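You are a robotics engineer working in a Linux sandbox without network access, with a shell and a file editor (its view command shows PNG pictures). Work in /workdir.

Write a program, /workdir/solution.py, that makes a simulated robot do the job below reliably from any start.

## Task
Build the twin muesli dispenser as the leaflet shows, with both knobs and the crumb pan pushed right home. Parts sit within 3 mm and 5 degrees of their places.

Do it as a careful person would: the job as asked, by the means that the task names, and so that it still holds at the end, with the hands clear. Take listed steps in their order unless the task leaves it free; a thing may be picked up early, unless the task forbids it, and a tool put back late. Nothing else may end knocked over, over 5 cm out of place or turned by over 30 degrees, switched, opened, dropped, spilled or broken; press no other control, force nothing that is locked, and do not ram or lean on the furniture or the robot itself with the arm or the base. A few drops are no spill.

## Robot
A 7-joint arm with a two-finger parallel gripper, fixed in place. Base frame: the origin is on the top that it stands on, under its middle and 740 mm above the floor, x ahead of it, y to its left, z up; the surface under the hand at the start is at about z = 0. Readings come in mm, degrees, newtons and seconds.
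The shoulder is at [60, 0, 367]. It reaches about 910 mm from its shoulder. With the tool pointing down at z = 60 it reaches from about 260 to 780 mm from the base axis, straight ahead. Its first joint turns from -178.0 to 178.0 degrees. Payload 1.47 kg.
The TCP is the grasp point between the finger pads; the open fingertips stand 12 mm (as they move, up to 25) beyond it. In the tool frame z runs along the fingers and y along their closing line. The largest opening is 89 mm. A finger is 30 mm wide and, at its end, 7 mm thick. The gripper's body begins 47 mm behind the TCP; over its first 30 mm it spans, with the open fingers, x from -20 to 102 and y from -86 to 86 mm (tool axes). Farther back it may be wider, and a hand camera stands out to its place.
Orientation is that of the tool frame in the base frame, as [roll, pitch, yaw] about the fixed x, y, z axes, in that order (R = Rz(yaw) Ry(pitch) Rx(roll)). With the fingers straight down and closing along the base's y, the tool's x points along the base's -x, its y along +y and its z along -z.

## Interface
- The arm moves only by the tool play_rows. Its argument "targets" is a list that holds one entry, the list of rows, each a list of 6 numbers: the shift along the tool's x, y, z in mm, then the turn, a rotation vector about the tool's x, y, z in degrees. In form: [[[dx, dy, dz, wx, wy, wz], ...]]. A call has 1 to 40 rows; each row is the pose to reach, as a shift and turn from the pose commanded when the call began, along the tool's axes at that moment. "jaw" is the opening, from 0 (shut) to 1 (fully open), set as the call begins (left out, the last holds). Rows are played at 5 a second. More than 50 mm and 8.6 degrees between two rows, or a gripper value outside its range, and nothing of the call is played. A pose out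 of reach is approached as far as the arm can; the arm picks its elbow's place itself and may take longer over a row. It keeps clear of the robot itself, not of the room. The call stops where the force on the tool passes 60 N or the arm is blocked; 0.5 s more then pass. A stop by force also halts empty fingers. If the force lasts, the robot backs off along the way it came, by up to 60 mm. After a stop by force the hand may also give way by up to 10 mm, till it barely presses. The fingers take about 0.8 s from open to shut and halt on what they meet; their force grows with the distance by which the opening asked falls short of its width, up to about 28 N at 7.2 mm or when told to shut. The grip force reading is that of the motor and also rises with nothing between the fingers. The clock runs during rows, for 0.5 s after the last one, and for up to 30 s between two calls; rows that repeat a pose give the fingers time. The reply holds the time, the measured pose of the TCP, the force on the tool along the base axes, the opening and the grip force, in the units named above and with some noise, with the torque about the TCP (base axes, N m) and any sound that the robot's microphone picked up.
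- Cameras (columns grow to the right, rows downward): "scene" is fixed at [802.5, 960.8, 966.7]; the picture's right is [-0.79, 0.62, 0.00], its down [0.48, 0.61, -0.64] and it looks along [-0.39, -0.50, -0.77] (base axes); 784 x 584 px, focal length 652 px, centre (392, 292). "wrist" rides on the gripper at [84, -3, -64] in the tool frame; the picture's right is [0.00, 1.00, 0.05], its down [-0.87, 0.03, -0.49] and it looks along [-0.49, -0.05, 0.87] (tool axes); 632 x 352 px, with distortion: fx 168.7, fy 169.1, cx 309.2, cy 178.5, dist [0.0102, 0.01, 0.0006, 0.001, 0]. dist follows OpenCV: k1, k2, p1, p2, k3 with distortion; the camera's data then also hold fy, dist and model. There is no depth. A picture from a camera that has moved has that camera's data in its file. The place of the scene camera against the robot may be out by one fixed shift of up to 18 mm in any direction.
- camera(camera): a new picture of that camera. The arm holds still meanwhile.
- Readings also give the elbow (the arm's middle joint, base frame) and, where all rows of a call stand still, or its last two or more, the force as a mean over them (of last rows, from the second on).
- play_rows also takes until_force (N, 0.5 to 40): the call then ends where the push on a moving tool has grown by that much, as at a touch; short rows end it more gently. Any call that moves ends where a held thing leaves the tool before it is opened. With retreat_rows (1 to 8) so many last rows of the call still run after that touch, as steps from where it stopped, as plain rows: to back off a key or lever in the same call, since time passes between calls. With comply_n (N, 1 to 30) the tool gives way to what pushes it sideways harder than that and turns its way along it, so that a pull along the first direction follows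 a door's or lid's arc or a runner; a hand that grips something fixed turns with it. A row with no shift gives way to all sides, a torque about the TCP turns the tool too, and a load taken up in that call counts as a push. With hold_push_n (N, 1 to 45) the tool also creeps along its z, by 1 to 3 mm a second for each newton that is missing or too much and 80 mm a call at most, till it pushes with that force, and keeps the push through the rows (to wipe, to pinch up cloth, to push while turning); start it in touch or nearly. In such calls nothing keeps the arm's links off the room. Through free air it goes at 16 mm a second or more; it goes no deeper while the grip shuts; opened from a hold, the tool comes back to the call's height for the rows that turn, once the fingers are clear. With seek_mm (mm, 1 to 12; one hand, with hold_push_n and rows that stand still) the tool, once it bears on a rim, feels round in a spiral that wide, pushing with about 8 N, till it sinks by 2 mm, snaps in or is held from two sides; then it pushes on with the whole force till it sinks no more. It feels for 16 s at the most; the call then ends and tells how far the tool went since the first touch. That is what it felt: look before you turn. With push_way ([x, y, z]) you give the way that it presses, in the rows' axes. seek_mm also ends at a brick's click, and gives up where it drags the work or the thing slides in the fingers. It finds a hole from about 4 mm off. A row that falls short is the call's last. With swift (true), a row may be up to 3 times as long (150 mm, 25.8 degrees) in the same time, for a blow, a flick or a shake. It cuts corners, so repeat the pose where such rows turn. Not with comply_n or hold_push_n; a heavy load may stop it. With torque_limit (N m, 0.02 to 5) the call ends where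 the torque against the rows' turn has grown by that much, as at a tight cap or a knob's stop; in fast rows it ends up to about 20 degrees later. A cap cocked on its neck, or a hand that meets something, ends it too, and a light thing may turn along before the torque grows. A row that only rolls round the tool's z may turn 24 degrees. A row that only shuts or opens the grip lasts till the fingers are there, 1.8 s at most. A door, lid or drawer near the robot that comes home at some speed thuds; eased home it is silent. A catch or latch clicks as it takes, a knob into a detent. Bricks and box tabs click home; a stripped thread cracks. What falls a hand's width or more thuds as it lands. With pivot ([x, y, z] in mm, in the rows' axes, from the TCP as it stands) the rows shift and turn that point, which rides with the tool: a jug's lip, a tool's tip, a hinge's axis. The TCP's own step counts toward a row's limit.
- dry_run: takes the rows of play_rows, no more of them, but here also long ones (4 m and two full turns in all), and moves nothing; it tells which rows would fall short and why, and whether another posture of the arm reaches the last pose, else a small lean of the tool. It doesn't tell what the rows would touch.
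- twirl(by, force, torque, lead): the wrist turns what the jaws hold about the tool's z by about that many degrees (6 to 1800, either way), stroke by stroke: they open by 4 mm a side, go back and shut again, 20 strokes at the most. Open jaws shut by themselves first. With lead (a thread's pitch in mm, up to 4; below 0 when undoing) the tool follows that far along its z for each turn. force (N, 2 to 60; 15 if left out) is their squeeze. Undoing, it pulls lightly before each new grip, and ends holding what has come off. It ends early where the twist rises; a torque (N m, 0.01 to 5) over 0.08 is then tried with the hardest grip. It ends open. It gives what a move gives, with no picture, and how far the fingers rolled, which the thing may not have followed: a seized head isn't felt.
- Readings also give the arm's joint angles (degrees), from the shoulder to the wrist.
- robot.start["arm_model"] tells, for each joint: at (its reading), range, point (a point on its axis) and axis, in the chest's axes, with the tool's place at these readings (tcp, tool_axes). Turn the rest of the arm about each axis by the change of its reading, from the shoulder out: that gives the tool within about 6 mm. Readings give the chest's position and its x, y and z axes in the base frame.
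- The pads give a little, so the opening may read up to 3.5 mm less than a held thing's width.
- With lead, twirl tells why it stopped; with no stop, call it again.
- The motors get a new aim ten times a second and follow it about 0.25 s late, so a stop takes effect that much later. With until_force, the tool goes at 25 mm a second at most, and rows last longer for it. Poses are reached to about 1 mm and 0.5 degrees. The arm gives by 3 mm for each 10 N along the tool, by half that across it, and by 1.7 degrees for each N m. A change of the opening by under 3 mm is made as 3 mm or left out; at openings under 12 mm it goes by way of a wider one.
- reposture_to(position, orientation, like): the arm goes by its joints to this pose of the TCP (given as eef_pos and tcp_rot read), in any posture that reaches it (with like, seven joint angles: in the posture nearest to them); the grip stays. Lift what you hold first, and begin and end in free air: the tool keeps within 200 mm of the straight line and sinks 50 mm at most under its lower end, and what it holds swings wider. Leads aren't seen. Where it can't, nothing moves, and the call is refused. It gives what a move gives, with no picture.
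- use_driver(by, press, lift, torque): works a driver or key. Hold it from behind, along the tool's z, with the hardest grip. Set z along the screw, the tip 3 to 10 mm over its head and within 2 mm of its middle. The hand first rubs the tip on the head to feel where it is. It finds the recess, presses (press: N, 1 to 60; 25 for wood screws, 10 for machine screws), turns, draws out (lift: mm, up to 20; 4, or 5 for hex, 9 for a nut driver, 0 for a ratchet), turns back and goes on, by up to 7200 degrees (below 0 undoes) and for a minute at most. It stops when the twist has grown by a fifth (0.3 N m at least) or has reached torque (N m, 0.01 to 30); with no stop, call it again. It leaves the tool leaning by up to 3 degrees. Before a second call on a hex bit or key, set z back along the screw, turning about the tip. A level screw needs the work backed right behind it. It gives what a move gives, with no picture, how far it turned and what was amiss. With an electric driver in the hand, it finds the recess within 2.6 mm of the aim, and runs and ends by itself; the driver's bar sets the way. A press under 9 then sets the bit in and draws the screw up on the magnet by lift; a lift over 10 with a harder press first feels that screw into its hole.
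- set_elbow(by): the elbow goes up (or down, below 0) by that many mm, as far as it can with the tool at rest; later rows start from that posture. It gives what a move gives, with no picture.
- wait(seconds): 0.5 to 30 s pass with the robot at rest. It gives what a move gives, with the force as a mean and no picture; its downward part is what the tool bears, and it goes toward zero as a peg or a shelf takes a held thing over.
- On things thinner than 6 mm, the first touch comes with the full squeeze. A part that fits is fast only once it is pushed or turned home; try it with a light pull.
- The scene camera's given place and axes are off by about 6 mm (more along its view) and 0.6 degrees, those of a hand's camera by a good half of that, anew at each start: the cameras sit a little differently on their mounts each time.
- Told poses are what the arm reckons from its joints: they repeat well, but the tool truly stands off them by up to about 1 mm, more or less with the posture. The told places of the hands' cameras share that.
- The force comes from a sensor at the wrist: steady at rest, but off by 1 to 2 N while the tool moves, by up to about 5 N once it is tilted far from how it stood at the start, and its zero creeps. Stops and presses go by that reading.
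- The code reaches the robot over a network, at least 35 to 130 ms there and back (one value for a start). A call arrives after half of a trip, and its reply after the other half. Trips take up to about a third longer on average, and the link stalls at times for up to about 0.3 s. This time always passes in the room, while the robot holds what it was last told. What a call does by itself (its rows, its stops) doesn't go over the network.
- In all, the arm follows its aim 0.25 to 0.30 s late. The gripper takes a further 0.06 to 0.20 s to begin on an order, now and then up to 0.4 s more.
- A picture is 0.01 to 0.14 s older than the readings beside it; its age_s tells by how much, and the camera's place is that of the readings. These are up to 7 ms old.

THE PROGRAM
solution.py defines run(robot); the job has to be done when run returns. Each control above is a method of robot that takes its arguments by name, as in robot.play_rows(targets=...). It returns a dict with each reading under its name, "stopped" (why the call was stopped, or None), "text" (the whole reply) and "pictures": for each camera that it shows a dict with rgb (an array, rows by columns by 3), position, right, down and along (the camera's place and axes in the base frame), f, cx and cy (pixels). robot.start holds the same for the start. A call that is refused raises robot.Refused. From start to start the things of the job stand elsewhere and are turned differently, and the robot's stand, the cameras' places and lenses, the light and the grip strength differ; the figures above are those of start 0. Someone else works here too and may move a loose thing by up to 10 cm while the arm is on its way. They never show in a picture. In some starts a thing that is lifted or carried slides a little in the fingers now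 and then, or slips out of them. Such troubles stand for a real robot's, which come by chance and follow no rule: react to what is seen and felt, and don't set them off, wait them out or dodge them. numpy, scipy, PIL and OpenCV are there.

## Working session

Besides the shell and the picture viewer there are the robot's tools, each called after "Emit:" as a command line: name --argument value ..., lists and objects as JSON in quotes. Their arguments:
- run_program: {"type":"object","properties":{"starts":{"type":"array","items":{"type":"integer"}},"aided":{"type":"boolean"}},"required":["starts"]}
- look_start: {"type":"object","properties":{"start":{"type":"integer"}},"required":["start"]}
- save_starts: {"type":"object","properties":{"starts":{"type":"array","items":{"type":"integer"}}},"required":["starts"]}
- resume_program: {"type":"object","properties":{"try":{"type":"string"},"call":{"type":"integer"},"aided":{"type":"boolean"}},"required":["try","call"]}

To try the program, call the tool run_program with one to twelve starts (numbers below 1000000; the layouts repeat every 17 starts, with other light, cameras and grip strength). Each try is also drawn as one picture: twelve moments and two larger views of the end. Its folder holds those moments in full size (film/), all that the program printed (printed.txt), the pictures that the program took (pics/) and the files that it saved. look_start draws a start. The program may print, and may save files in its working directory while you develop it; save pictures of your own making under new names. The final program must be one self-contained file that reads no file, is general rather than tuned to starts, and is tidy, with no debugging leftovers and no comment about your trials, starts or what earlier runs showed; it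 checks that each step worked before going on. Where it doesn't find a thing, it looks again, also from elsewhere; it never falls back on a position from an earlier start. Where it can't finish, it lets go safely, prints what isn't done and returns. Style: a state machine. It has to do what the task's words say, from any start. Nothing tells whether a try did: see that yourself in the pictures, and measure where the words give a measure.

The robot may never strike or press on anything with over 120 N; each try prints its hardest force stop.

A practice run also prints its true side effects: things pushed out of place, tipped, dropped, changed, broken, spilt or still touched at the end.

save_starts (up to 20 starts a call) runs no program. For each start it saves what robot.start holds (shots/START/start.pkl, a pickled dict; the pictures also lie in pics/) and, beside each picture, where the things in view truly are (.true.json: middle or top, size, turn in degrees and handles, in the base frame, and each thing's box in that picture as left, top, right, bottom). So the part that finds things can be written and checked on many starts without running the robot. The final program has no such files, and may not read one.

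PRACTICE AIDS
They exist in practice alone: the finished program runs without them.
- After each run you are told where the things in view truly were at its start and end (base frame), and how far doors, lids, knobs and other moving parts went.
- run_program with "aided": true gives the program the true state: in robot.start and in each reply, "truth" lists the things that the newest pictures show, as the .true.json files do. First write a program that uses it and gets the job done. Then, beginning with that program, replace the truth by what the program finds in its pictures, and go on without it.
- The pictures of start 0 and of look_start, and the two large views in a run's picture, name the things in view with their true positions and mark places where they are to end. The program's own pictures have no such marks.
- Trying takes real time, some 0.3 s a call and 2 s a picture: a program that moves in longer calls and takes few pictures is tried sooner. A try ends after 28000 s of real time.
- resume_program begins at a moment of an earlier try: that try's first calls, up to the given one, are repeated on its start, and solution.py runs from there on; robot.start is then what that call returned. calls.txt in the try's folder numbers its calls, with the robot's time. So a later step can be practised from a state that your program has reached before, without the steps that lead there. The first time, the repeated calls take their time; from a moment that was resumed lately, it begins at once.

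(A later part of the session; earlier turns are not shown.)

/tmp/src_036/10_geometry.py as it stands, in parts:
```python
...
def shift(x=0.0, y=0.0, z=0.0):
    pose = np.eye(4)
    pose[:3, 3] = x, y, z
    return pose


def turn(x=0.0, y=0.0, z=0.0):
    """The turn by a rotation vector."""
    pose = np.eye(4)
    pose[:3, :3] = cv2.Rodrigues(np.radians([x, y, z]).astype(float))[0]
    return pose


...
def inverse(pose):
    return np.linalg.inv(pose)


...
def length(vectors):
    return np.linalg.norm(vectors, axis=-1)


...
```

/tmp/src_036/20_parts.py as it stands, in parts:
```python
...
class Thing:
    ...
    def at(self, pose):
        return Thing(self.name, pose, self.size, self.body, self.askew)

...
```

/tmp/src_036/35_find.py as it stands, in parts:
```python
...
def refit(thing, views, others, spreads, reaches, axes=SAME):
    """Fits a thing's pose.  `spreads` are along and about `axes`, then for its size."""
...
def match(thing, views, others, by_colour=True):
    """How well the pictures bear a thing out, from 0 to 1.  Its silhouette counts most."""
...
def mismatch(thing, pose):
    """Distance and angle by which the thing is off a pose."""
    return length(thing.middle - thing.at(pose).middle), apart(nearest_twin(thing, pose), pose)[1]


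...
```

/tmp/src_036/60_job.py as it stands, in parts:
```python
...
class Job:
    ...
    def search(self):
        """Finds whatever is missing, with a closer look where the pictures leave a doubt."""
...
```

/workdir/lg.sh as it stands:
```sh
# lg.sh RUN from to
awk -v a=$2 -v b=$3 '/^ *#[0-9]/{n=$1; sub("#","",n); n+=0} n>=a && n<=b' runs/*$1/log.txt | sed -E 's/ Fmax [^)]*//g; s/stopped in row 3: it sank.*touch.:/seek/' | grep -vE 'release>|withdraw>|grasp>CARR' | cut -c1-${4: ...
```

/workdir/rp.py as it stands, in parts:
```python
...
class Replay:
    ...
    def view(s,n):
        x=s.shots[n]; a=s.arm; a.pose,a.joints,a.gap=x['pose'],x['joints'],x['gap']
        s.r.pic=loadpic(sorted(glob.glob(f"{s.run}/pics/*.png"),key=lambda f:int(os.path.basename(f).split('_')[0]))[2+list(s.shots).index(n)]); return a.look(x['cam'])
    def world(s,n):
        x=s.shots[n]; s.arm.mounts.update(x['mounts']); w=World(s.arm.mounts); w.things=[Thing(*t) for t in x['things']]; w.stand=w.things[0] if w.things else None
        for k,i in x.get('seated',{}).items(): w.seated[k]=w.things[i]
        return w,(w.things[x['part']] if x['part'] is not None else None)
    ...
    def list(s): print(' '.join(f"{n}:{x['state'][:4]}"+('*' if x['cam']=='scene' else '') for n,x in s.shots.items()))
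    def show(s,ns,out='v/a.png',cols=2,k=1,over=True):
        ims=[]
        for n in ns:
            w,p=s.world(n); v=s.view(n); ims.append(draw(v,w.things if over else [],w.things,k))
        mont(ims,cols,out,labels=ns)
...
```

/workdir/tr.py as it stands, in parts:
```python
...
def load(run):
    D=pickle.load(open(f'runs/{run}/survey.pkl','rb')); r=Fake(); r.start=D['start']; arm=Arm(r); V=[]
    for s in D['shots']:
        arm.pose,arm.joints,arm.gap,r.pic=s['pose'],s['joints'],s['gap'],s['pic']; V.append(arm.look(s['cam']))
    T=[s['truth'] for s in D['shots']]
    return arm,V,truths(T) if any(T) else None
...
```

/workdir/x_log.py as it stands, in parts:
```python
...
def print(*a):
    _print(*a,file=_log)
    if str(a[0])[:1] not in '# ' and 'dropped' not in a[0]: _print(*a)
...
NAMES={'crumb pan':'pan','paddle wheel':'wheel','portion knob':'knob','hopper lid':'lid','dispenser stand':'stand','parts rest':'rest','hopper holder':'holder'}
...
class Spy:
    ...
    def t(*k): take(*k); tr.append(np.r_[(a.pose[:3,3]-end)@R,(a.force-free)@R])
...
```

View /workdir/v/a.png

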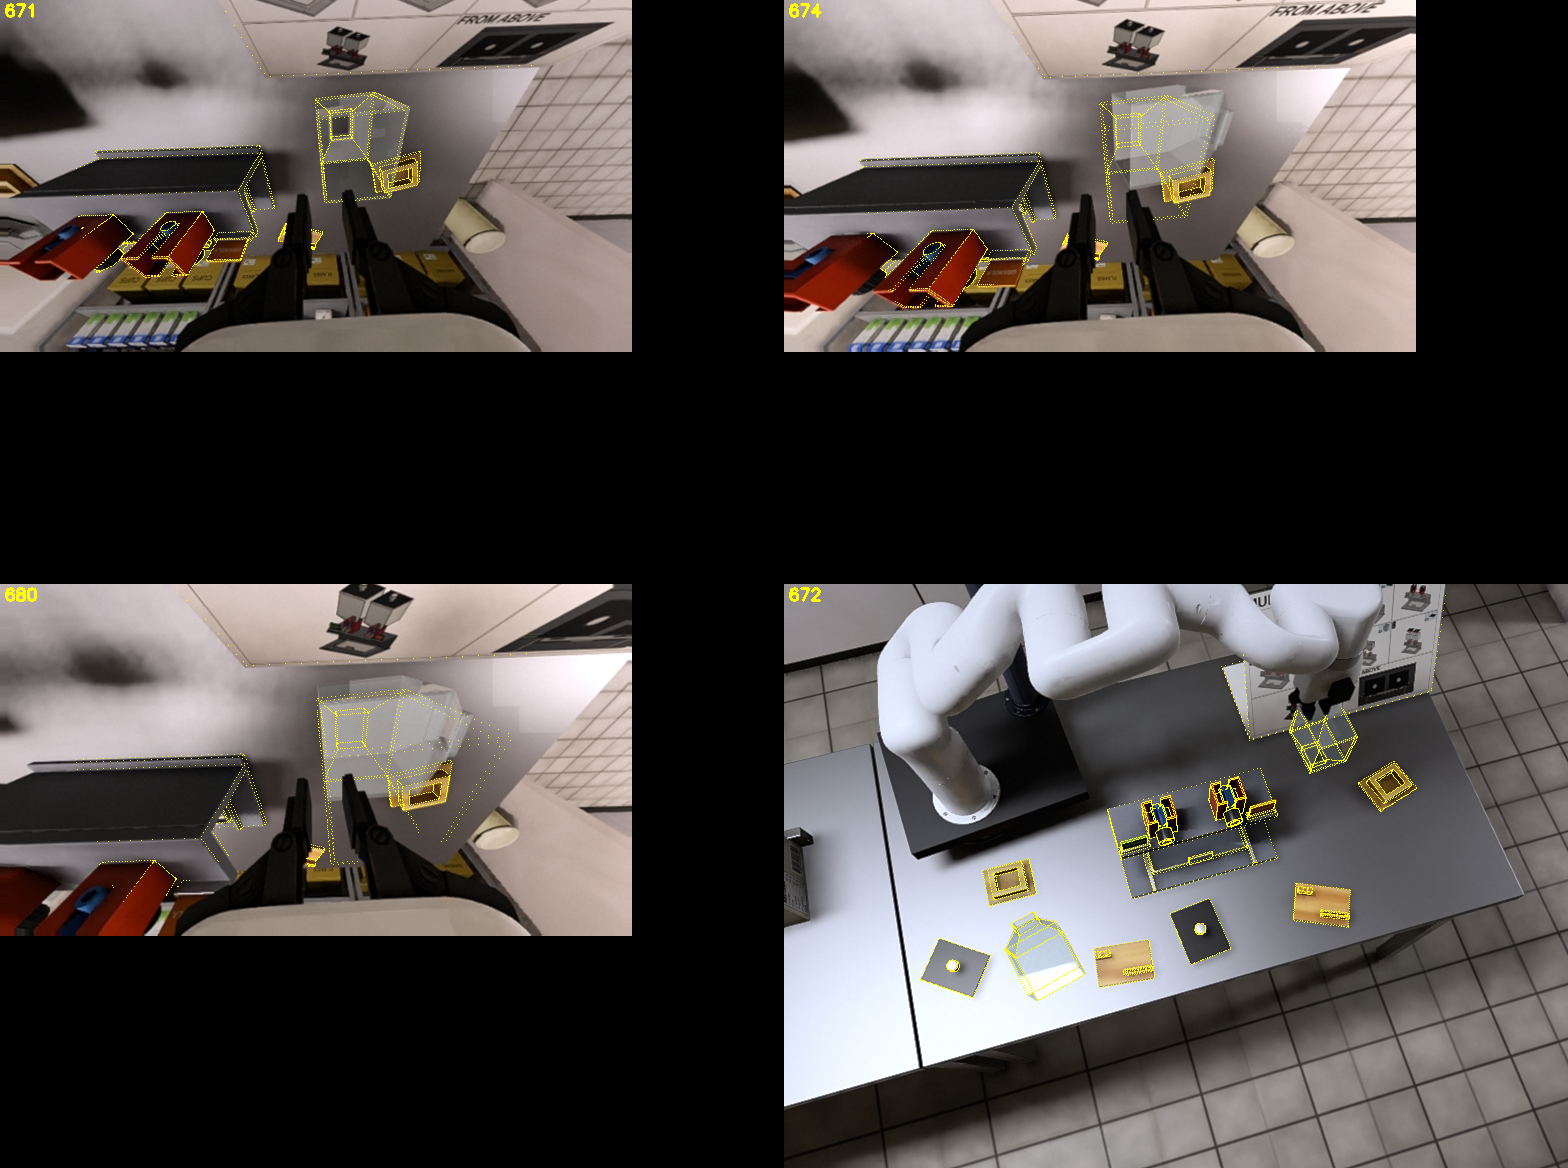

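```bash
cd /workdir; grep -n "==" runs/036_start76/log.txt | cut -c1-120; sh lg.sh 036_start76 640 800 220
```

```text
3:#63 choose>APPR == crumb pan cost 7 w4 lean 0,0 
12:#126 choose>APPR == park lid cost 50 w22 lean 45,45  cpu35
21:#171 choose>APPR == muesli tag cost 1 w4 lean 0,0 
30:#229 choose>APPR == granola tag cost 1 w4 lean 0,0 
39:#290 choose>APPR == right chute cost 2 w55 lean 0,0 
47:#333 choose>APPR == left chute cost 4 w55 lean 0,0 
55:#377 choose>APPR == right wheel cost 4 w55 lean 0,0 
63:#424 choose>APPR == park wheel cost 38 w44 lean 15,15 
72:#476 choose>APPR == left wheel cost 5 w55 lean 0,0 
80:#522 choose>APPR == left knob cost 34 w31 lean 0,0 
88:#583 choose>APPR == right knob cost 36 w31 lean 15,15 
106:#669 choose>APPR == right hopper cost 2 w3 lean 0,0 
#641 revisit>STEA  stand[-0.1,-0.2,-0.1|65]
#642 steady>WITH  sway 3.9/[3]
#652 check>CHOO  stand[0,-0.1,0|67] seated[0.9,0.9,10,-1.3,-0.5,-2.3|43] seated[-0.4,-0.8,0.5,4.1,0.5,-0.1|69]
#652 choose>REVI  
#663 revisit>STEA  stand[0.1,0.1,0.1|68]
#664 steady>WITH  sway 0.0/[0]
#669 check>CHOO  stand[0.1,-0.1,0|71] seated[-0.5,-0.4,0.2,-0.6,0.1,-0.1|68]
#669 choose>APPR == right hopper cost 2 w3 lean 0,0 
#682 approach>GRAS  hopp[-1,0.4,-0.2|53] hopp[0,0.1,-0.2|57] hopp[-0.3,0,0|52]
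#691 carry>None  held[0,9.3,-1.1|26] stand[-0.1,0.2,0|64]
CARRY: the arm fell short
#693 recover>None  
RECOVER: the arm fell short
#694 recover>CARR  
#698 carry>None  held[0,0.3,-0.1|26] stand[0.2,0,0|67]
CARRY: the arm fell short
#700 recover>None  
RECOVER: the arm fell short
#701 recover>CARR  
#705 carry>None  held[0,0.5,0.1|26] stand[0.1,-0.1,0|64]
CARRY: the arm fell short
#707 recover>None  
RECOVER: the arm fell short
#708 recover>CARR  
#716 carry>LOWE  held[0,11,0|25] stand[0.1,0.1,0|66] held[0,11,0.2|25] stand[-0.3,-0.1,0|63]
#779 lower>None  creep(24) creep(23) creep(24) creep(24) creep(24) creep(24) creep(24) creep(24) creep(23)
LOWER: the hopper does not go in
#782 recover>CARR  
#788 carry>LOWE  held[0,4.8,-0.9|24] stand[0.3,0.1,0|66] held[0,11,-0.4|26] stand[-0.3,-0.1,0|64]
```

```bash
cd /workdir; export OMP_NUM_THREADS=1; grep -E "^#68[0-9]" runs/036_start76/log.txt; sed -n '680,700p' runs/036_start76/calls.txt | tr '\n' ';'; cat > t.py <<'E'
from rp import *
R=Replay('036_start76')
ns=[n for n in R.shots if 680<n<718]
for n in ns:
    x=R.shots[n]; print(n,x['cam'],x['pose'][:3,3],x['gap'],x['joints'],[(t['centre'],t['tilt']) for t in x['truth'] if t['name']=='hopper'])
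R.show(ns[:3])
E
python3 t.py
```

```text
#682 approach>GRAS  hopp[-1,0.4,-0.2|53] hopp[0,0.1,-0.2|57] hopp[-0.3,0,0|52]
#685 grasp>CARR gap 2.8 
680 865.6 s play_rows;681 868.4 s play_rows;682 868.4 s camera;683 870.7 s play_rows;684 872.5 s play_rows;685 874.9 s play_rows;686 877.4 s reposture_to;687 879.8 s reposture_to;688 882.3 s reposture_to;689 882.4 s camera;690 882.4 s camera;691 884.8 s play_rows;692 886.6 s play_rows;693 888.2 s play_rows;694 890.0 s play_rows;695 890.9 s reposture_to;696 890.9 s camera;697 891.0 s camera;698 893.3 s play_rows;699 895.1 s play_rows;700 896.7 s play_rows;682 wrist [ 116.1 -333.8  132.6] 24.5 [-77.9  -0.2  -2.6 156.    0.6  24.2 142.8] [([144.0, -306.0, 65.0], 0), ([638.0, 501.0, 34.0], 90)]
689 wrist [445.4 176.5 383. ] 2.8 [ 22.7 -10.3   1.7 118.7   0.3  71.8 -28.5] [([475.0, 153.0, 291.0], 2), ([638.0, 501.0, 34.0], 90)]
690 scene [445.4 176.5 383. ] 2.8 [ 22.7 -10.3   1.7 118.7   0.3  71.8 -28.5] [([475.0, 153.0, 291.0], 2), ([638.0, 501.0, 34.0], 90)]
696 wrist [446.2 176.2 383.2] 2.8 [ 22.4 -10.4   1.9 118.8   0.4  71.6 -28.5] [([476.0, 152.0, 291.0], 1), ([638.0, 501.0, 34.0], 90)]
697 scene [446.2 176.2 383.2] 2.8 [ 22.4 -10.4   1.9 118.8   0.4  71.6 -28.5] [([476.0, 152.0, 291.0], 1), ([638.0, 501.0, 34.0], 90)]
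703 wrist [445.7 176.8 382.7] 2.8 [ 22.3 -10.1   2.2 118.6   0.4  71.9 -28.4] [([476.0, 153.0, 291.0], 2), ([638.0, 501.0, 34.0], 90)]
704 scene [445.7 176.8 382.7] 2.8 [ 22.3 -10.1   2.2 118.6   0.4  71.9 -28.4] [([476.0, 153.0, 291.0], 2), ([638.0, 501.0, 34.0], 90)]
712 wrist [ 116.7 -333.9  312.5] 2.8 [-79.3 -24.9  -1.  143.5  -0.4  61.3 143.6] [([144.0, -306.0, 221.0], 2), ([638.0, 501.0, 34.0], 90)]
713 scene [ 116.7 -333.9  312.5] 2.8 [-79.3 -24.9  -1.  143.5  -0.4  61.3 143.6] [([144.0, -306.0, 221.0], 2), ([638.0, 501.0, 34.0], 90)]
715 wrist [ 117.3 -333.1  162.4] 2.8 [-78.5  -6.2  -1.9 155.6  -0.3  30.5 143.4] [([144.0, -306.0, 71.0], 2), ([638.0, 501.0, 34.0], 90)]
716 scene [ 117.3 -333.1  162.4] 2.8 [-78.5  -6.2  -1.9 155.6  -0.3  30.5 143.4] [([144.0, -306.0, 71.0], 2), ([638.0, 501.0, 34.0], 90)]
```

View /workdir/v/a.png

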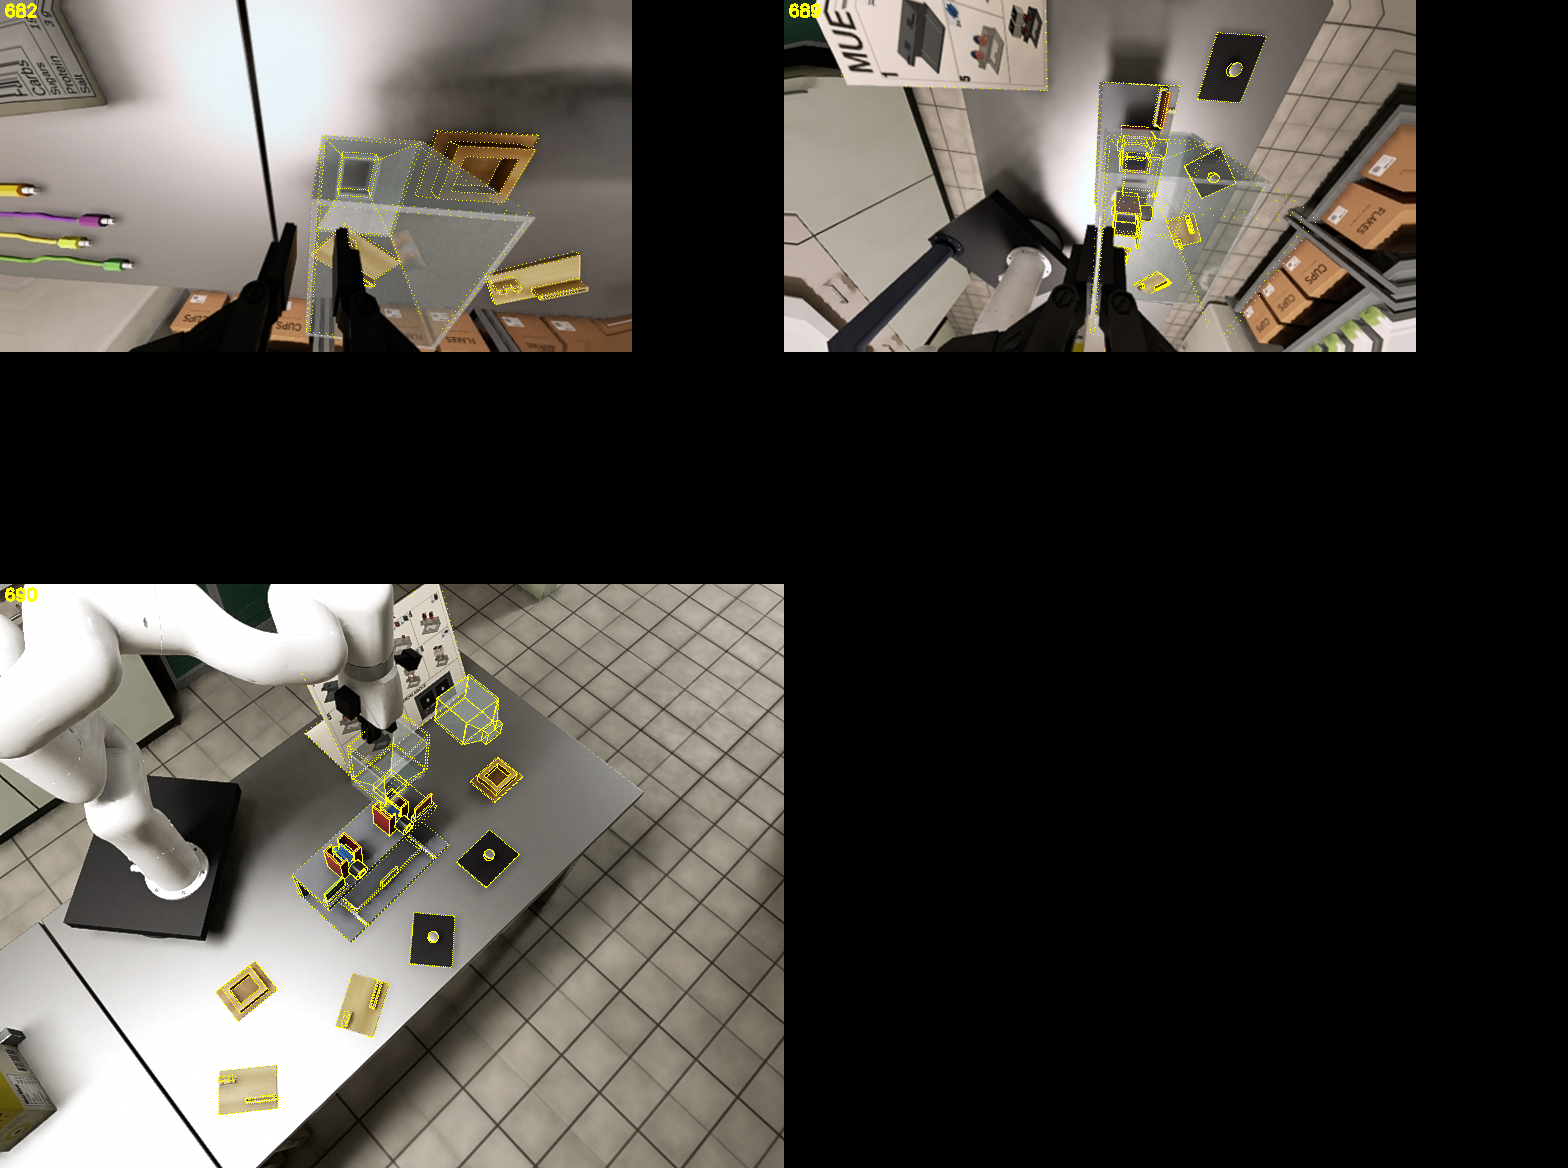

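```bash
cd /workdir; cat t_inhand.py; cat t_slide.py | head -30; python3 - <<'E'
import glob,re
for f in sorted(glob.glob('runs/0[23]*/log.txt')):
    name=None
    for l in open(f):
        m=re.search(r'== (.*) cost',l)
        if m: name=m[1]
        h=re.findall(r'held\[([-\d.]+),([-\d.]+),([-\d.]+)\|(-?\d+)\]',l)
        if h and (abs(float(h[0][1]))>6 or int(h[0][3])<36) and 'carry' in l: print(f[5:-8],l.split()[0],name,h)
E
```

```text
from rp import *
for run in sys.argv[2:]:
    R=Replay(run); ns=list(R.shots); C=R.L['creeps']
    for s in STEPS:
        if not any(k in s.label for k in sys.argv[1].split(',')): continue
        o=[]
        for n in ns:
            x=R.shots[n]
            if x['step']==s.label and x['state']=='carry' and x['cam']=='scene' or x['step']==s.label and x['state']=='release':
                w,p=R.world(n); T=[t for m in (n,n-1) if m in R.shots for t in R.shots[m]['truth'] or [] if NAMES.get(t['name'],t['name'])==s.part]
                if not T: o.append(f'{n}:?'); continue
                t=min(T,key=lambda t:length(p.middle-t['centre'])); o.append(f"{n}:{((t['centre']-p.middle)@w.stand.pose[:3,:3]).round(1)} {t['tilt']}°")
        print(run[5:],s.label,*o)
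from rp import *
# true motion of the held part in the tool frame since the grasp
for run in sorted(f[:-8] for a in sys.argv[1:] for f in glob.glob(f'runs/{a}*/log.pkl')):
    L=pickle.load(open(run+'/log.pkl','rb')); ref=None; o=[]; n=0
    for x in L['shots']:
        if x.get('part') is None: continue
        name,pose,size=x['things'][x['part']]; c=[t for t in x['truth'] or [] if NAMES.get(t['name'],t['name'])==name]
        if not c: continue
        t=min(c,key=lambda t:length(t['centre']-x['pose'][:3,3])); loc=carry(inverse(x['pose']),t['centre'])
        if x['hold'] is None: ref=(loc,t['tilt']) if x['state']=='approach' else None
        elif ref:
            d=loc-ref[0]; n+=1
            if np.hypot(d[0],d[2])>2.5 or abs(t['tilt']-ref[1])>3: o.append(f"{x['n']}:{name[:5]}{d.round().astype(int)}t{t['tilt']-ref[1]}")
    print(run[5:],n,*o)
020_start3 #221 left chute [('0', '0.5', '-0.1', '34'), ('0', '0.3', '0', '34')]
020_start3 #372 park wheel [('0', '-0.4', '0.1', '19'), ('0', '0.2', '0.2', '21')]
020_start3 #404 left wheel [('0', '3.6', '3.4', '33'), ('-0.5', '-0.4', '-9.1', '38')]
020_start3 #561 right hopper [('0', '0', '-0.1', '34'), ('0', '0.4', '0.1', '32')]
020_start3 #610 left hopper [('0', '1.0', '-0.1', '35'), ('0', '1.0', '-0.1', '36')]
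020_start5 #211 right chute [('0', '0.9', '0.1', '26'), ('0', '0.3', '-0.3', '38')]
020_start7 #433 right hopper [('0', '0.8', '0.4', '32'), ('0', '0.2', '0.1', '30')]
024_start38 #415 park wheel [('0.1', '0.2', '0.1', '20'), ('0.1', '0.4', '0.1', '16')]
024_start42 #559 left knob [('-0.3', '-4.2', '-6.1', '35'), ('0', '-2.0', '-0.2', '48')]
024_start47 #170 park hopper [('0', '5.3', '-0.9', '29'), ('0', '5.2', '-0.6', '26')]
026_start42 #692 park hopper [('0', '0', '0', '27'), ('0', '-0.1', '-0.3', '26')]
034_start55 #677 park wheel [('0', '0.2', '-0.4', '17'), ('0.1', '0.2', '-0.3', '21')]
034_start55 #996 left hopper [('0', '0.1', '0.1', '14'), ('5', '8.5', '1', '19')]
034_start55 #1026 left hopper [('-0.1', '-0.2', '-0.6', '14'), ('4.7', '8.2', '0.5', '19')]
034_start55 #1057 left hopper [('0.1', '-0.1', '0.3', '12')]
034_start55 #1064 left hopper [('-0.1', '0.1', '0.4', '11')]
034_start55 #1071 left hopper [('0.1', '-0.1', '0.1', '13')]
034_start55 #1078 left hopper [('0.6', '-0.3', '-0.3', '14')]
036_start72 #465 park wheel [('0.1', '0.2', '0', '22'), ('0', '-0.1', '-0.5', '19')]
036_start76 #691 right hopper [('0', '9.3', '-1.1', '26')]
036_start76 #698 right hopper [('0', '0.3', '-0.1', '26')]
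036_start76 #705 right hopper [('0', '0.5', '0.1', '26')]
036_start76 #716 right hopper [('0', '11', '0', '25'), ('0', '11', '0.2', '25')]
036_start76 #788 right hopper [('0', '4.8', '-0.9', '24'), ('0', '11', '-0.4', '26')]
036_start76 #854 right hopper [('0', '0.4', '0.1', '24'), ('0', '5.5', '-1.2', '25')]
036_start76 #934 right hopper [('0', '0.5', '0.1', '24'), ('0', '5.3', '-1', '25')]
036_start76 #1004 right hopper [('0', '0.2', '-0.1', '25'), ('0', '5.4', '-1', '25')]
```

```bash
cd /workdir; export OMP_NUM_THREADS=1; python3 t_slide.py 024 025 026 027 028 029 030 031 034 036 2>&1 | awk 'NF>2' | cut -c1-260
```

```text
024_start38 64 411:wheel[ 1 -1  0]t-19 412:wheel[ 0 -1  0]t-19 414:wheel[ 1 -1  0]t-19 415:wheel[ 1 -1  0]t-19 551:knob[-1 -1  3]t-3 552:knob[-1  0  3]t-3 554:knob[-1 -1  3]t-4 555:knob[-1 -1  3]t-4 697:hoppe[-1  0  1]t-90 698:hoppe[-1  0  1]t-90 700:hoppe[-1 
024_start46 20 239:chute[-1  1  9]t0 240:chute[-1  1  9]t0 242:chute[-1  0 10]t0 243:chute[-1  0  9]t0
024_start47 27 76:pan[  1  -3 -53]t1 77:pan[  0  -2 -53]t1 81:pan[  1  -3 -53]t1 166:hoppe[ 1 -1  5]t4 167:hoppe[ 1 -1  5]t4 169:hoppe[1 0 5]t4 170:hoppe[1 0 5]t4 572:knob[ 0 -1  4]t0 573:knob[ 0 -1  4]t0 575:knob[1 0 3]t0 576:knob[1 0 3]t0 664:hoppe[0 0 1]t-9
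026_start37 56 174:muesl[ 1 -1  5]t1 175:muesl[ 1 -1  5]t1 177:muesl[0 0 5]t0 178:muesl[0 0 5]t0 228:grano[0 0 5]t1 229:grano[0 0 5]t1 231:grano[1 1 5]t1 232:grano[1 1 5]t1 624:hoppe[ 0 -1  3]t0 625:hoppe[ 0 -1  3]t0 627:hoppe[ 1 -1  3]t0 628:hoppe[ 1 -1  3]t0
026_start40 52 194:grano[0 0 0]t7 195:grano[0 0 0]t7
026_start42 60 691:hoppe[-3  1  0]t0 692:hoppe[-3  1  0]t0 731:hoppe[ 0 -1  0]t-90 732:hoppe[ 0 -1  0]t-90 734:hoppe[ 1 -1  0]t-89 735:hoppe[ 1 -1  0]t-89 815:lid[ 1  0 -1]t6 816:lid[ 1  0 -1]t6
030_start52 56 132:lid[-4  0  4]t0 133:lid[-4  0  4]t0 135:lid[-5  0  5]t1 136:lid[-5  0  5]t1
030_start56 52 197:muesl[-1 -1  1]t-89 198:muesl[-1 -1  1]t-89 200:muesl[-2  0  1]t-89 201:muesl[-2  0  1]t-89 651:hoppe[1 0 3]t0 652:hoppe[0 0 4]t0 654:hoppe[0 0 4]t0 655:hoppe[0 0 4]t0 701:hoppe[-1 -1  3]t0
030_start58 52 69:pan[0 0 7]t1 70:pan[0 0 7]t1 73:pan[-1  1  7]t1 74:pan[-1  1  7]t1 133:muesl[0 1 2]t0 134:muesl[0 1 2]t0 589:hoppe[0 1 4]t1 590:hoppe[0 1 4]t1 592:hoppe[1 0 3]t1 593:hoppe[0 1 3]t1
030_start62 52 343:chute[3 1 5]t5 344:chute[3 1 5]t5 346:chute[3 2 5]t1 347:chute[3 2 5]t1 660:hoppe[0 0 5]t1 661:hoppe[0 0 5]t1 663:hoppe[ 0 -1  5]t0 664:hoppe[ 0 -1  5]t0
030_start66 56 515:knob[-1  1  3]t-3 516:knob[-1  1  3]t-3 518:knob[-1  1  3]t-3 519:knob[-1  1  3]t-3 904:hoppe[0 1 5]t0 905:hoppe[0 1 5]t0 907:hoppe[0 0 6]t0 908:hoppe[0 0 6]t0
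031_start41 214 314:grano[-1  1  0]t-90 315:grano[-1  1  0]t-90 317:grano[-1  1  1]t-90 318:grano[-1  1  1]t-90 1146:knob[-2 -1 -1]t4 1147:knob[-2 -1 -1]t4 1158:knob[-2  0 -1]t4 1159:knob[-2  0 -1]t4 1168:knob[-2 -1 -1]t4 1169:knob[-2 -1 -1]t4 1181:knob[-1  0 
031_start53 60 189:muesl[ 0  0 -2]t-92 190:muesl[ 0  0 -2]t-92 192:muesl[ 0  1 -2]t-93 193:muesl[ 0  1 -2]t-93 768:hoppe[ 0 -1  0]t10 769:hoppe[ 0 -1  0]t10 771:hoppe[ 0 -1 -1]t10 772:hoppe[ 0 -1 -1]t10 819:hoppe[0 0 1]t-90 820:hoppe[1 0 0]t-90 822:hoppe[0 0 1
031_start66 58 169:pan[ 0 -3  3]t-3 170:pan[ 0 -3  3]t-3 173:pan[ 1 -3  3]t-2 174:pan[ 1 -3  3]t-2 240:muesl[0 0 3]t0 241:muesl[0 0 3]t0 642:knob[0 0 4]t-4 643:knob[ 1 -1  4]t-4 645:knob[ 1 -1  4]t-5 646:knob[ 1 -1  4]t-5 658:knob[0 0 4]t-4 659:knob[0 0 4]t-4 
034_start51 28 354:grano[1 1 0]t-90 355:grano[1 1 1]t-90 357:grano[1 0 1]t-89 358:grano[1 0 1]t-89 418:chute[1 0 3]t0 419:chute[1 0 3]t0 421:chute[1 0 4]t0 422:chute[1 0 4]t0
034_start55 74 279:muesl[0 0 2]t-86 280:muesl[0 0 2]t-86 282:muesl[0 0 1]t-88 283:muesl[0 0 1]t-88 288:muesl[0 0 2]t-88 289:muesl[0 0 2]t-88 291:muesl[0 0 2]t-85 292:muesl[0 0 1]t-85 383:grano[0 0 2]t1 384:grano[0 0 2]t1 529:chute[0 1 0]t8 530:chute[0 1 0]t8 5
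034_start57 24 407:chute[ 1 -1  0]t-86 408:chute[ 1 -1 -1]t-86 410:chute[ 0 -1 -1]t-86 411:chute[ 0 -1 -1]t-86
036_start71 60 367:chute[ 0 22 -4]t-74 368:chute[ 1 22 -3]t-74 370:chute[ 1 22 -5]t-73 371:chute[ 1 22 -5]t-73
036_start72 52 264:grano[ 0  0 -2]t7 265:grano[ 0  0 -2]t7 461:wheel[1 0 1]t-15 462:wheel[1 0 1]t-15 464:wheel[ 1 -1  0]t-15 465:wheel[ 1 -1  0]t-15 700:hoppe[-1 -1  1]t-89 701:hoppe[-1 -1  1]t-89 703:hoppe[0 0 1]t-89 704:hoppe[0 0 1]t-89
036_start76 74 451:wheel[0 2 2]t4 452:wheel[0 1 2]t4 454:wheel[0 1 3]t-2 455:wheel[-1  1  2]t-2 689:hoppe[ 0 -1 24]t2 690:hoppe[ 0 -1 24]t2 696:hoppe[-1 -1 24]t1 697:hoppe[-1 -1 24]t1 703:hoppe[ 1  0 24]t2 704:hoppe[ 1  0 24]t2 712:hoppe[ 0  0 24]t2 713:hoppe[
036_start81 26 500:knob[-36  -1   1]t0 501:knob[-36  -1   1]t0 503:knob[-37   0   1]t-1 504:knob[-37   0   1]t-1 526:knob[-37   0   2]t-1 527:knob[-37   0   2]t-1 675:hoppe[0 0 0]t-90 676:hoppe[-1  1  0]t-90 678:hoppe[0 1 0]t-90 679:hoppe[0 1 0]t-90
```

```bash
cd /workdir; export OMP_NUM_THREADS=1 OPENBLAS_NUM_THREADS=1; cat > t_held2.py <<'E'
"""candidates of follow_held against the truth"""
from rp import *
out=[]
runs=sorted(f[5:-8] for a in sys.argv[2:] for f in glob.glob(f'runs/{a}*/log.pkl'))
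for run in runs[int(sys.argv[1])::2]:
    R=Replay(run); ns=list(R.shots); ref=None
    for i,n in enumerate(ns):
        x=R.shots[n]
        if x['state']=='carry' and x['cam']=='wrist' and R.shots[ns[i-1]]['state']=='approach' and n+1 in R.shots:
            w,part=R.world(n); views=[R.view(n),R.view(n+1)]
            def tc(x,p):
                T=[t for t in x['truth'] or [] if NAMES.get(t['name'],t['name'])==part.name]
                return min((np.array(t['centre']) for t in T),key=lambda c:length(c-p)) if T else None
            c=tc(x,part.middle)
            if c is None: continue
            tool, others = views[0].robot_parts[0].pose, w.others(part)
            pads = tool @ shift(z=15) @ turn(y=np.degrees(np.arctan2(-tool[2, 0], -tool[2, 2])))
            spreads, found = (0.1, 0.05, 2, 0.1, 1.5, 3 if part.name == "lid" else 0.1), []
            t0=time.process_time()
            for slide, swing in itertools.product(range(0,31,5), (0, -7, 7,-15,15)):
                guess = part.at(pads @ shift(z=slide) @ turn(y=swing) @ inverse(pads) @ part.pose)
                refit(guess, views, others, spreads, (4, 3, 2, 1.5), pads)
                found.append((slide,swing,match(guess, views, others, by_colour=False),*mismatch(guess, part.pose),length(guess.middle-c)))
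            out.append((run,n,part.name,match(part, views, others, by_colour=False),length(part.middle-c),np.array(found),time.process_time()-t0))
    pickle.dump(out,open(f'/tmp/held{sys.argv[1]}.pkl','wb'))
E
ls runs | tr '\n' ' ' | cut -c1-1500; (timeout 560 python3 t_held2.py 0 024 026 030 036 & timeout 560 python3 t_held2.py 1 024 026 030 036; wait); ls -la /tmp/held*.pkl
```

```text
002_start1 003_start0 004_start14 006_start14 007_start10 008_start10 009_start0 010_start4 010_start5 011_start0 011_start1 011_start10 011_start11 011_start2 011_start3 011_start4 011_start5 011_start6 011_start7 011_start8 011_start9 012_start2 013_start2 014_start2 015_start2 016_start2 017_start2 018_start2 019_start0 019_start5 019_start7 020_start0 020_start3 020_start5 020_start7 021_start34 021_start35 021_start36 021_start37 021_start38 021_start39 021_start42 021_start46 021_start47 021_start48 021_start49 021_start50 022_start34 022_start38 022_start39 023_start39 024_start37 024_start38 024_start42 024_start46 024_start47 024_start50 025_start50 026_start37 026_start40 026_start42 026_start43 026_start44 026_start48 027_start37 028_start37 029_start37 030_start52 030_start53 030_start56 030_start58 030_start62 030_start66 031_start41 031_start45 031_start53 031_start66 032_start41 033_start41 034_start51 034_start54 034_start55 034_start57 035_start54 035_start59 035_start60 035_start61 035_start63 035_start65 036_start71 036_start72 036_start76 036_start81 
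-rw-r--r-- 1 agent agent 235155 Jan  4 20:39 /tmp/held0.pkl
-rw-r--r-- 1 agent agent 251153 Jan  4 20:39 /tmp/held1.pkl
```

```bash
cd /workdir; cat > t.py <<'E'
import pickle,numpy as np
D=pickle.load(open('/tmp/held0.pkl','rb'))+pickle.load(open('/tmp/held1.pkl','rb'))
print(len(D),np.mean([d[6] for d in D]))
def rule(d,pen,thr,ms,mw,margin=0):
    F=d[5]; F=F[(F[:,0]<=ms)&(abs(F[:,1])<=mw)]; s=F[:,2]-pen(F[:,3]+F[:,4]); k=s.argmax()
    ok=s[k]>d[3]+margin and F[k,2]>thr and max(F[k,3:5])>1.3
    return (F[k,5] if ok else d[4]),F[k]
for nm,a in dict(old=(lambda x:.005*x,.37,10,7),wide=(lambda x:.005*x,.27,30,7),wide15=(lambda x:.005*x,.27,30,15),cap=(lambda x:.005*np.minimum(x,12),.27,30,7),cap15=(lambda x:.005*np.minimum(x,12),.27,30,15)).items():
    E=[rule(d,*a) for d in D]; print(nm,np.mean([e for e,_ in E]).round(2))
    for d,(e,f) in zip(D,E):
        if e>3: print('   ',d[:3],'now %.2f err %.1f'%(d[3],d[4]),'->',f.round(2),round(e,1))
for d in D:
    if d[4]>15: print(d[:5],d[5][np.argsort(-d[5][:,2])[:4]].round(2))
E
python3 t.py
```

```text
273 1.7982376028205125
old 1.41
    ('024_start42', 440, 'wheel') now 0.56 err 3.4 -> [0.   0.   0.58 0.56 0.13 3.71] 3.4
    ('024_start47', 166, 'hopper') now 0.22 err 5.1 -> [5.   0.   0.32 5.26 0.89 1.74] 5.1
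    ('026_start37', 174, 'muesli tag') now 0.64 err 4.3 -> [5.   0.   0.65 4.81 0.01 0.91] 4.3
    ('026_start37', 228, 'granola tag') now 0.63 err 3.9 -> [0.   0.   0.64 0.07 0.08 3.85] 3.9
    ('026_start37', 668, 'hopper') now 0.44 err 2.2 -> [5.   0.   0.49 5.31 0.81 3.07] 3.1
    ('026_start42', 327, 'chute') now 0.53 err 3.1 -> [0.   0.   0.56 0.7  0.03 2.87] 3.1
    ('026_start42', 418, 'wheel') now 0.54 err 3.2 -> [0.   0.   0.53 0.31 0.87 3.03] 3.2
    ('036_start76', 689, 'hopper') now 0.24 err 24.0 -> [10.    0.    0.31  9.26  1.13 14.83] 24.0
    ('026_start43', 524, 'hopper') now 0.47 err 1.4 -> [5.   0.   0.51 3.38 0.04 4.34] 4.3
    ('026_start43', 659, 'lid') now 0.71 err 1.4 -> [5.   0.   0.73 1.98 1.   3.28] 3.3
    ('030_start58', 69, 'pan') now 0.25 err 7.3 -> [5.   0.   0.47 4.38 0.89 3.21] 3.2
    ('030_start66', 949, 'hopper') now 0.43 err 0.9 -> [5.   0.   0.48 4.85 0.13 5.68] 5.7
    ('036_start81', 103, 'pan') now 0.44 err 1.8 -> [5.   0.   0.49 4.26 0.11 4.56] 4.6
wide 1.32
    ('024_start42', 440, 'wheel') now 0.56 err 3.4 -> [0.   0.   0.58 0.56 0.13 3.71] 3.4
    ('026_start37', 174, 'muesli tag') now 0.64 err 4.3 -> [5.   0.   0.65 4.81 0.01 0.91] 4.3
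    ('026_start37', 228, 'granola tag') now 0.63 err 3.9 -> [0.   0.   0.64 0.07 0.08 3.85] 3.9
    ('026_start37', 668, 'hopper') now 0.44 err 2.2 -> [5.   0.   0.49 5.31 0.81 3.07] 3.1
    ('026_start42', 327, 'chute') now 0.53 err 3.1 -> [0.   0.   0.56 0.7  0.03 2.87] 3.1
    ('026_start42', 418, 'wheel') now 0.54 err 3.2 -> [0.   0.   0.53 0.31 0.87 3.03] 3.2
    ('036_start76', 689, 'hopper') now 0.24 err 24.0 -> [20.    0.    0.37 21.15  0.05  3.57] 3.6
    ('026_start43', 524, 'hopper') now 0.47 err 1.4 -> [5.   0.   0.51 3.38 0.04 4.34] 4.3
    ('026_start43', 659, 'lid') now 0.71 err 1.4 -> [5.   0.   0.73 1.98 1.   3.28] 3.3
    ('030_start58', 69, 'pan') now 0.25 err 7.3 -> [5.   0.   0.47 4.38 0.89 3.21] 3.2
    ('030_start66', 949, 'hopper') now 0.43 err 0.9 -> [5.   0.   0.48 4.85 0.13 5.68] 5.7
    ('036_start81', 103, 'pan') now 0.44 err 1.8 -> [5.   0.   0.49 4.26 0.11 4.56] 4.6
wide15 1.32
    ('024_start42', 440, 'wheel') now 0.56 err 3.4 -> [0.   0.   0.58 0.56 0.13 3.71] 3.4
    ('026_start37', 174, 'muesli tag') now 0.64 err 4.3 -> [5.   0.   0.65 4.81 0.01 0.91] 4.3
    ('026_start37', 228, 'granola tag') now 0.63 err 3.9 -> [0.   0.   0.64 0.07 0.08 3.85] 3.9
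    ('026_start37', 668, 'hopper') now 0.44 err 2.2 -> [5.   0.   0.49 5.31 0.81 3.07] 3.1
    ('026_start42', 327, 'chute') now 0.53 err 3.1 -> [0.   0.   0.56 0.7  0.03 2.87] 3.1
    ('026_start42', 418, 'wheel') now 0.54 err 3.2 -> [0.   0.   0.53 0.31 0.87 3.03] 3.2
    ('036_start76', 689, 'hopper') now 0.24 err 24.0 -> [20.    0.    0.37 21.15  0.05  3.57] 3.6
    ('026_start43', 524, 'hopper') now 0.47 err 1.4 -> [5.   0.   0.51 3.38 0.04 4.34] 4.3
    ('026_start43', 659, 'lid') now 0.71 err 1.4 -> [5.   0.   0.73 1.98 1.   3.28] 3.3
    ('030_start58', 69, 'pan') now 0.25 err 7.3 -> [5.   0.   0.47 4.38 0.89 3.21] 3.2
    ('030_start66', 949, 'hopper') now 0.43 err 0.9 -> [5.   0.   0.48 4.85 0.13 5.68] 5.7
    ('036_start81', 103, 'pan') now 0.44 err 1.8 -> [5.   0.   0.49 4.26 0.11 4.56] 4.6
cap 1.32
    ('024_start42', 440, 'wheel') now 0.56 err 3.4 -> [0.   0.   0.58 0.56 0.13 3.71] 3.4
    ('026_start37', 174, 'muesli tag') now 0.64 err 4.3 -> [5.   0.   0.65 4.81 0.01 0.91] 4.3
    ('026_start37', 228, 'granola tag') now 0.63 err 3.9 -> [0.   0.   0.64 0.07 0.08 3.85] 3.9
    ('026_start37', 668, 'hopper') now 0.44 err 2.2 -> [5.   0.   0.49 5.31 0.81 3.07] 3.1
    ('026_start42', 327, 'chute') now 0.53 err 3.1 -> [0.   0.   0.56 0.7  0.03 2.87] 3.1
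    ('026_start42', 418, 'wheel') now 0.54 err 3.2 -> [0.   0.   0.53 0.31 0.87 3.03] 3.2
    ('026_start43', 524, 'hopper') now 0.47 err 1.4 -> [5.   0.   0.51 3.38 0.04 4.34] 4.3
    ('026_start43', 659, 'lid') now 0.71 err 1.4 -> [5.   0.   0.73 1.98 1.   3.28] 3.3
    ('030_start58', 69, 'pan') now 0.25 err 7.3 -> [5.   0.   0.47 4.38 0.89 3.21] 3.2
    ('030_start66', 949, 'hopper') now 0.43 err 0.9 -> [5.   0.   0.48 4.85 0.13 5.68] 5.7
    ('036_start81', 103, 'pan') now 0.44 err 1.8 -> [5.   0.   0.49 4.26 0.11 4.56] 4.6
cap15 1.33
    ('024_start42', 440, 'wheel') now 0.56 err 3.4 -> [0.   0.   0.58 0.56 0.13 3.71] 3.4
    ('026_start37', 174, 'muesli tag') now 0.64 err 4.3 -> [5.   0.   0.65 4.81 0.01 0.91] 4.3
    ('026_start37', 228, 'granola tag') now 0.63 err 3.9 -> [0.   0.   0.64 0.07 0.08 3.85] 3.9
    ('026_start37', 668, 'hopper') now 0.44 err 2.2 -> [5.   0.   0.49 5.31 0.81 3.07] 3.1
    ('026_start42', 327, 'chute') now 0.53 err 3.1 -> [0.   0.   0.56 0.7  0.03 2.87] 3.1
    ('026_start42', 418, 'wheel') now 0.54 err 3.2 -> [0.   0.   0.53 0.31 0.87 3.03] 3.2
    ('026_start43', 524, 'hopper') now 0.47 err 1.4 -> [5.   0.   0.51 3.38 0.04 4.34] 4.3
    ('026_start43', 659, 'lid') now 0.71 err 1.4 -> [5.   0.   0.73 1.98 1.   3.28] 3.3
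    ('030_start58', 69, 'pan') now 0.25 err 7.3 -> [5.   0.   0.47 4.38 0.89 3.21] 3.2
    ('030_start66', 814, 'knob') now 0.43 err 0.9 -> [ 5.   15.    0.5   5.47 14.64  5.56] 5.6
    ('030_start66', 949, 'hopper') now 0.43 err 0.9 -> [5.   0.   0.48 4.85 0.13 5.68] 5.7
    ('036_start81', 103, 'pan') now 0.44 err 1.8 -> [5.   0.   0.49 4.26 0.11 4.56] 4.6
('036_start76', 689, 'hopper', np.float64(0.2353030617181561), np.float64(24.026033795252687)) [[25.    0.    0.4  25.21  0.49  2.59]
 [20.    0.    0.37 21.15  0.05  3.57]
 [15.    0.    0.35 15.85  0.15  8.38]
 [30.    0.    0.34 28.8   0.54  5.37]]
```

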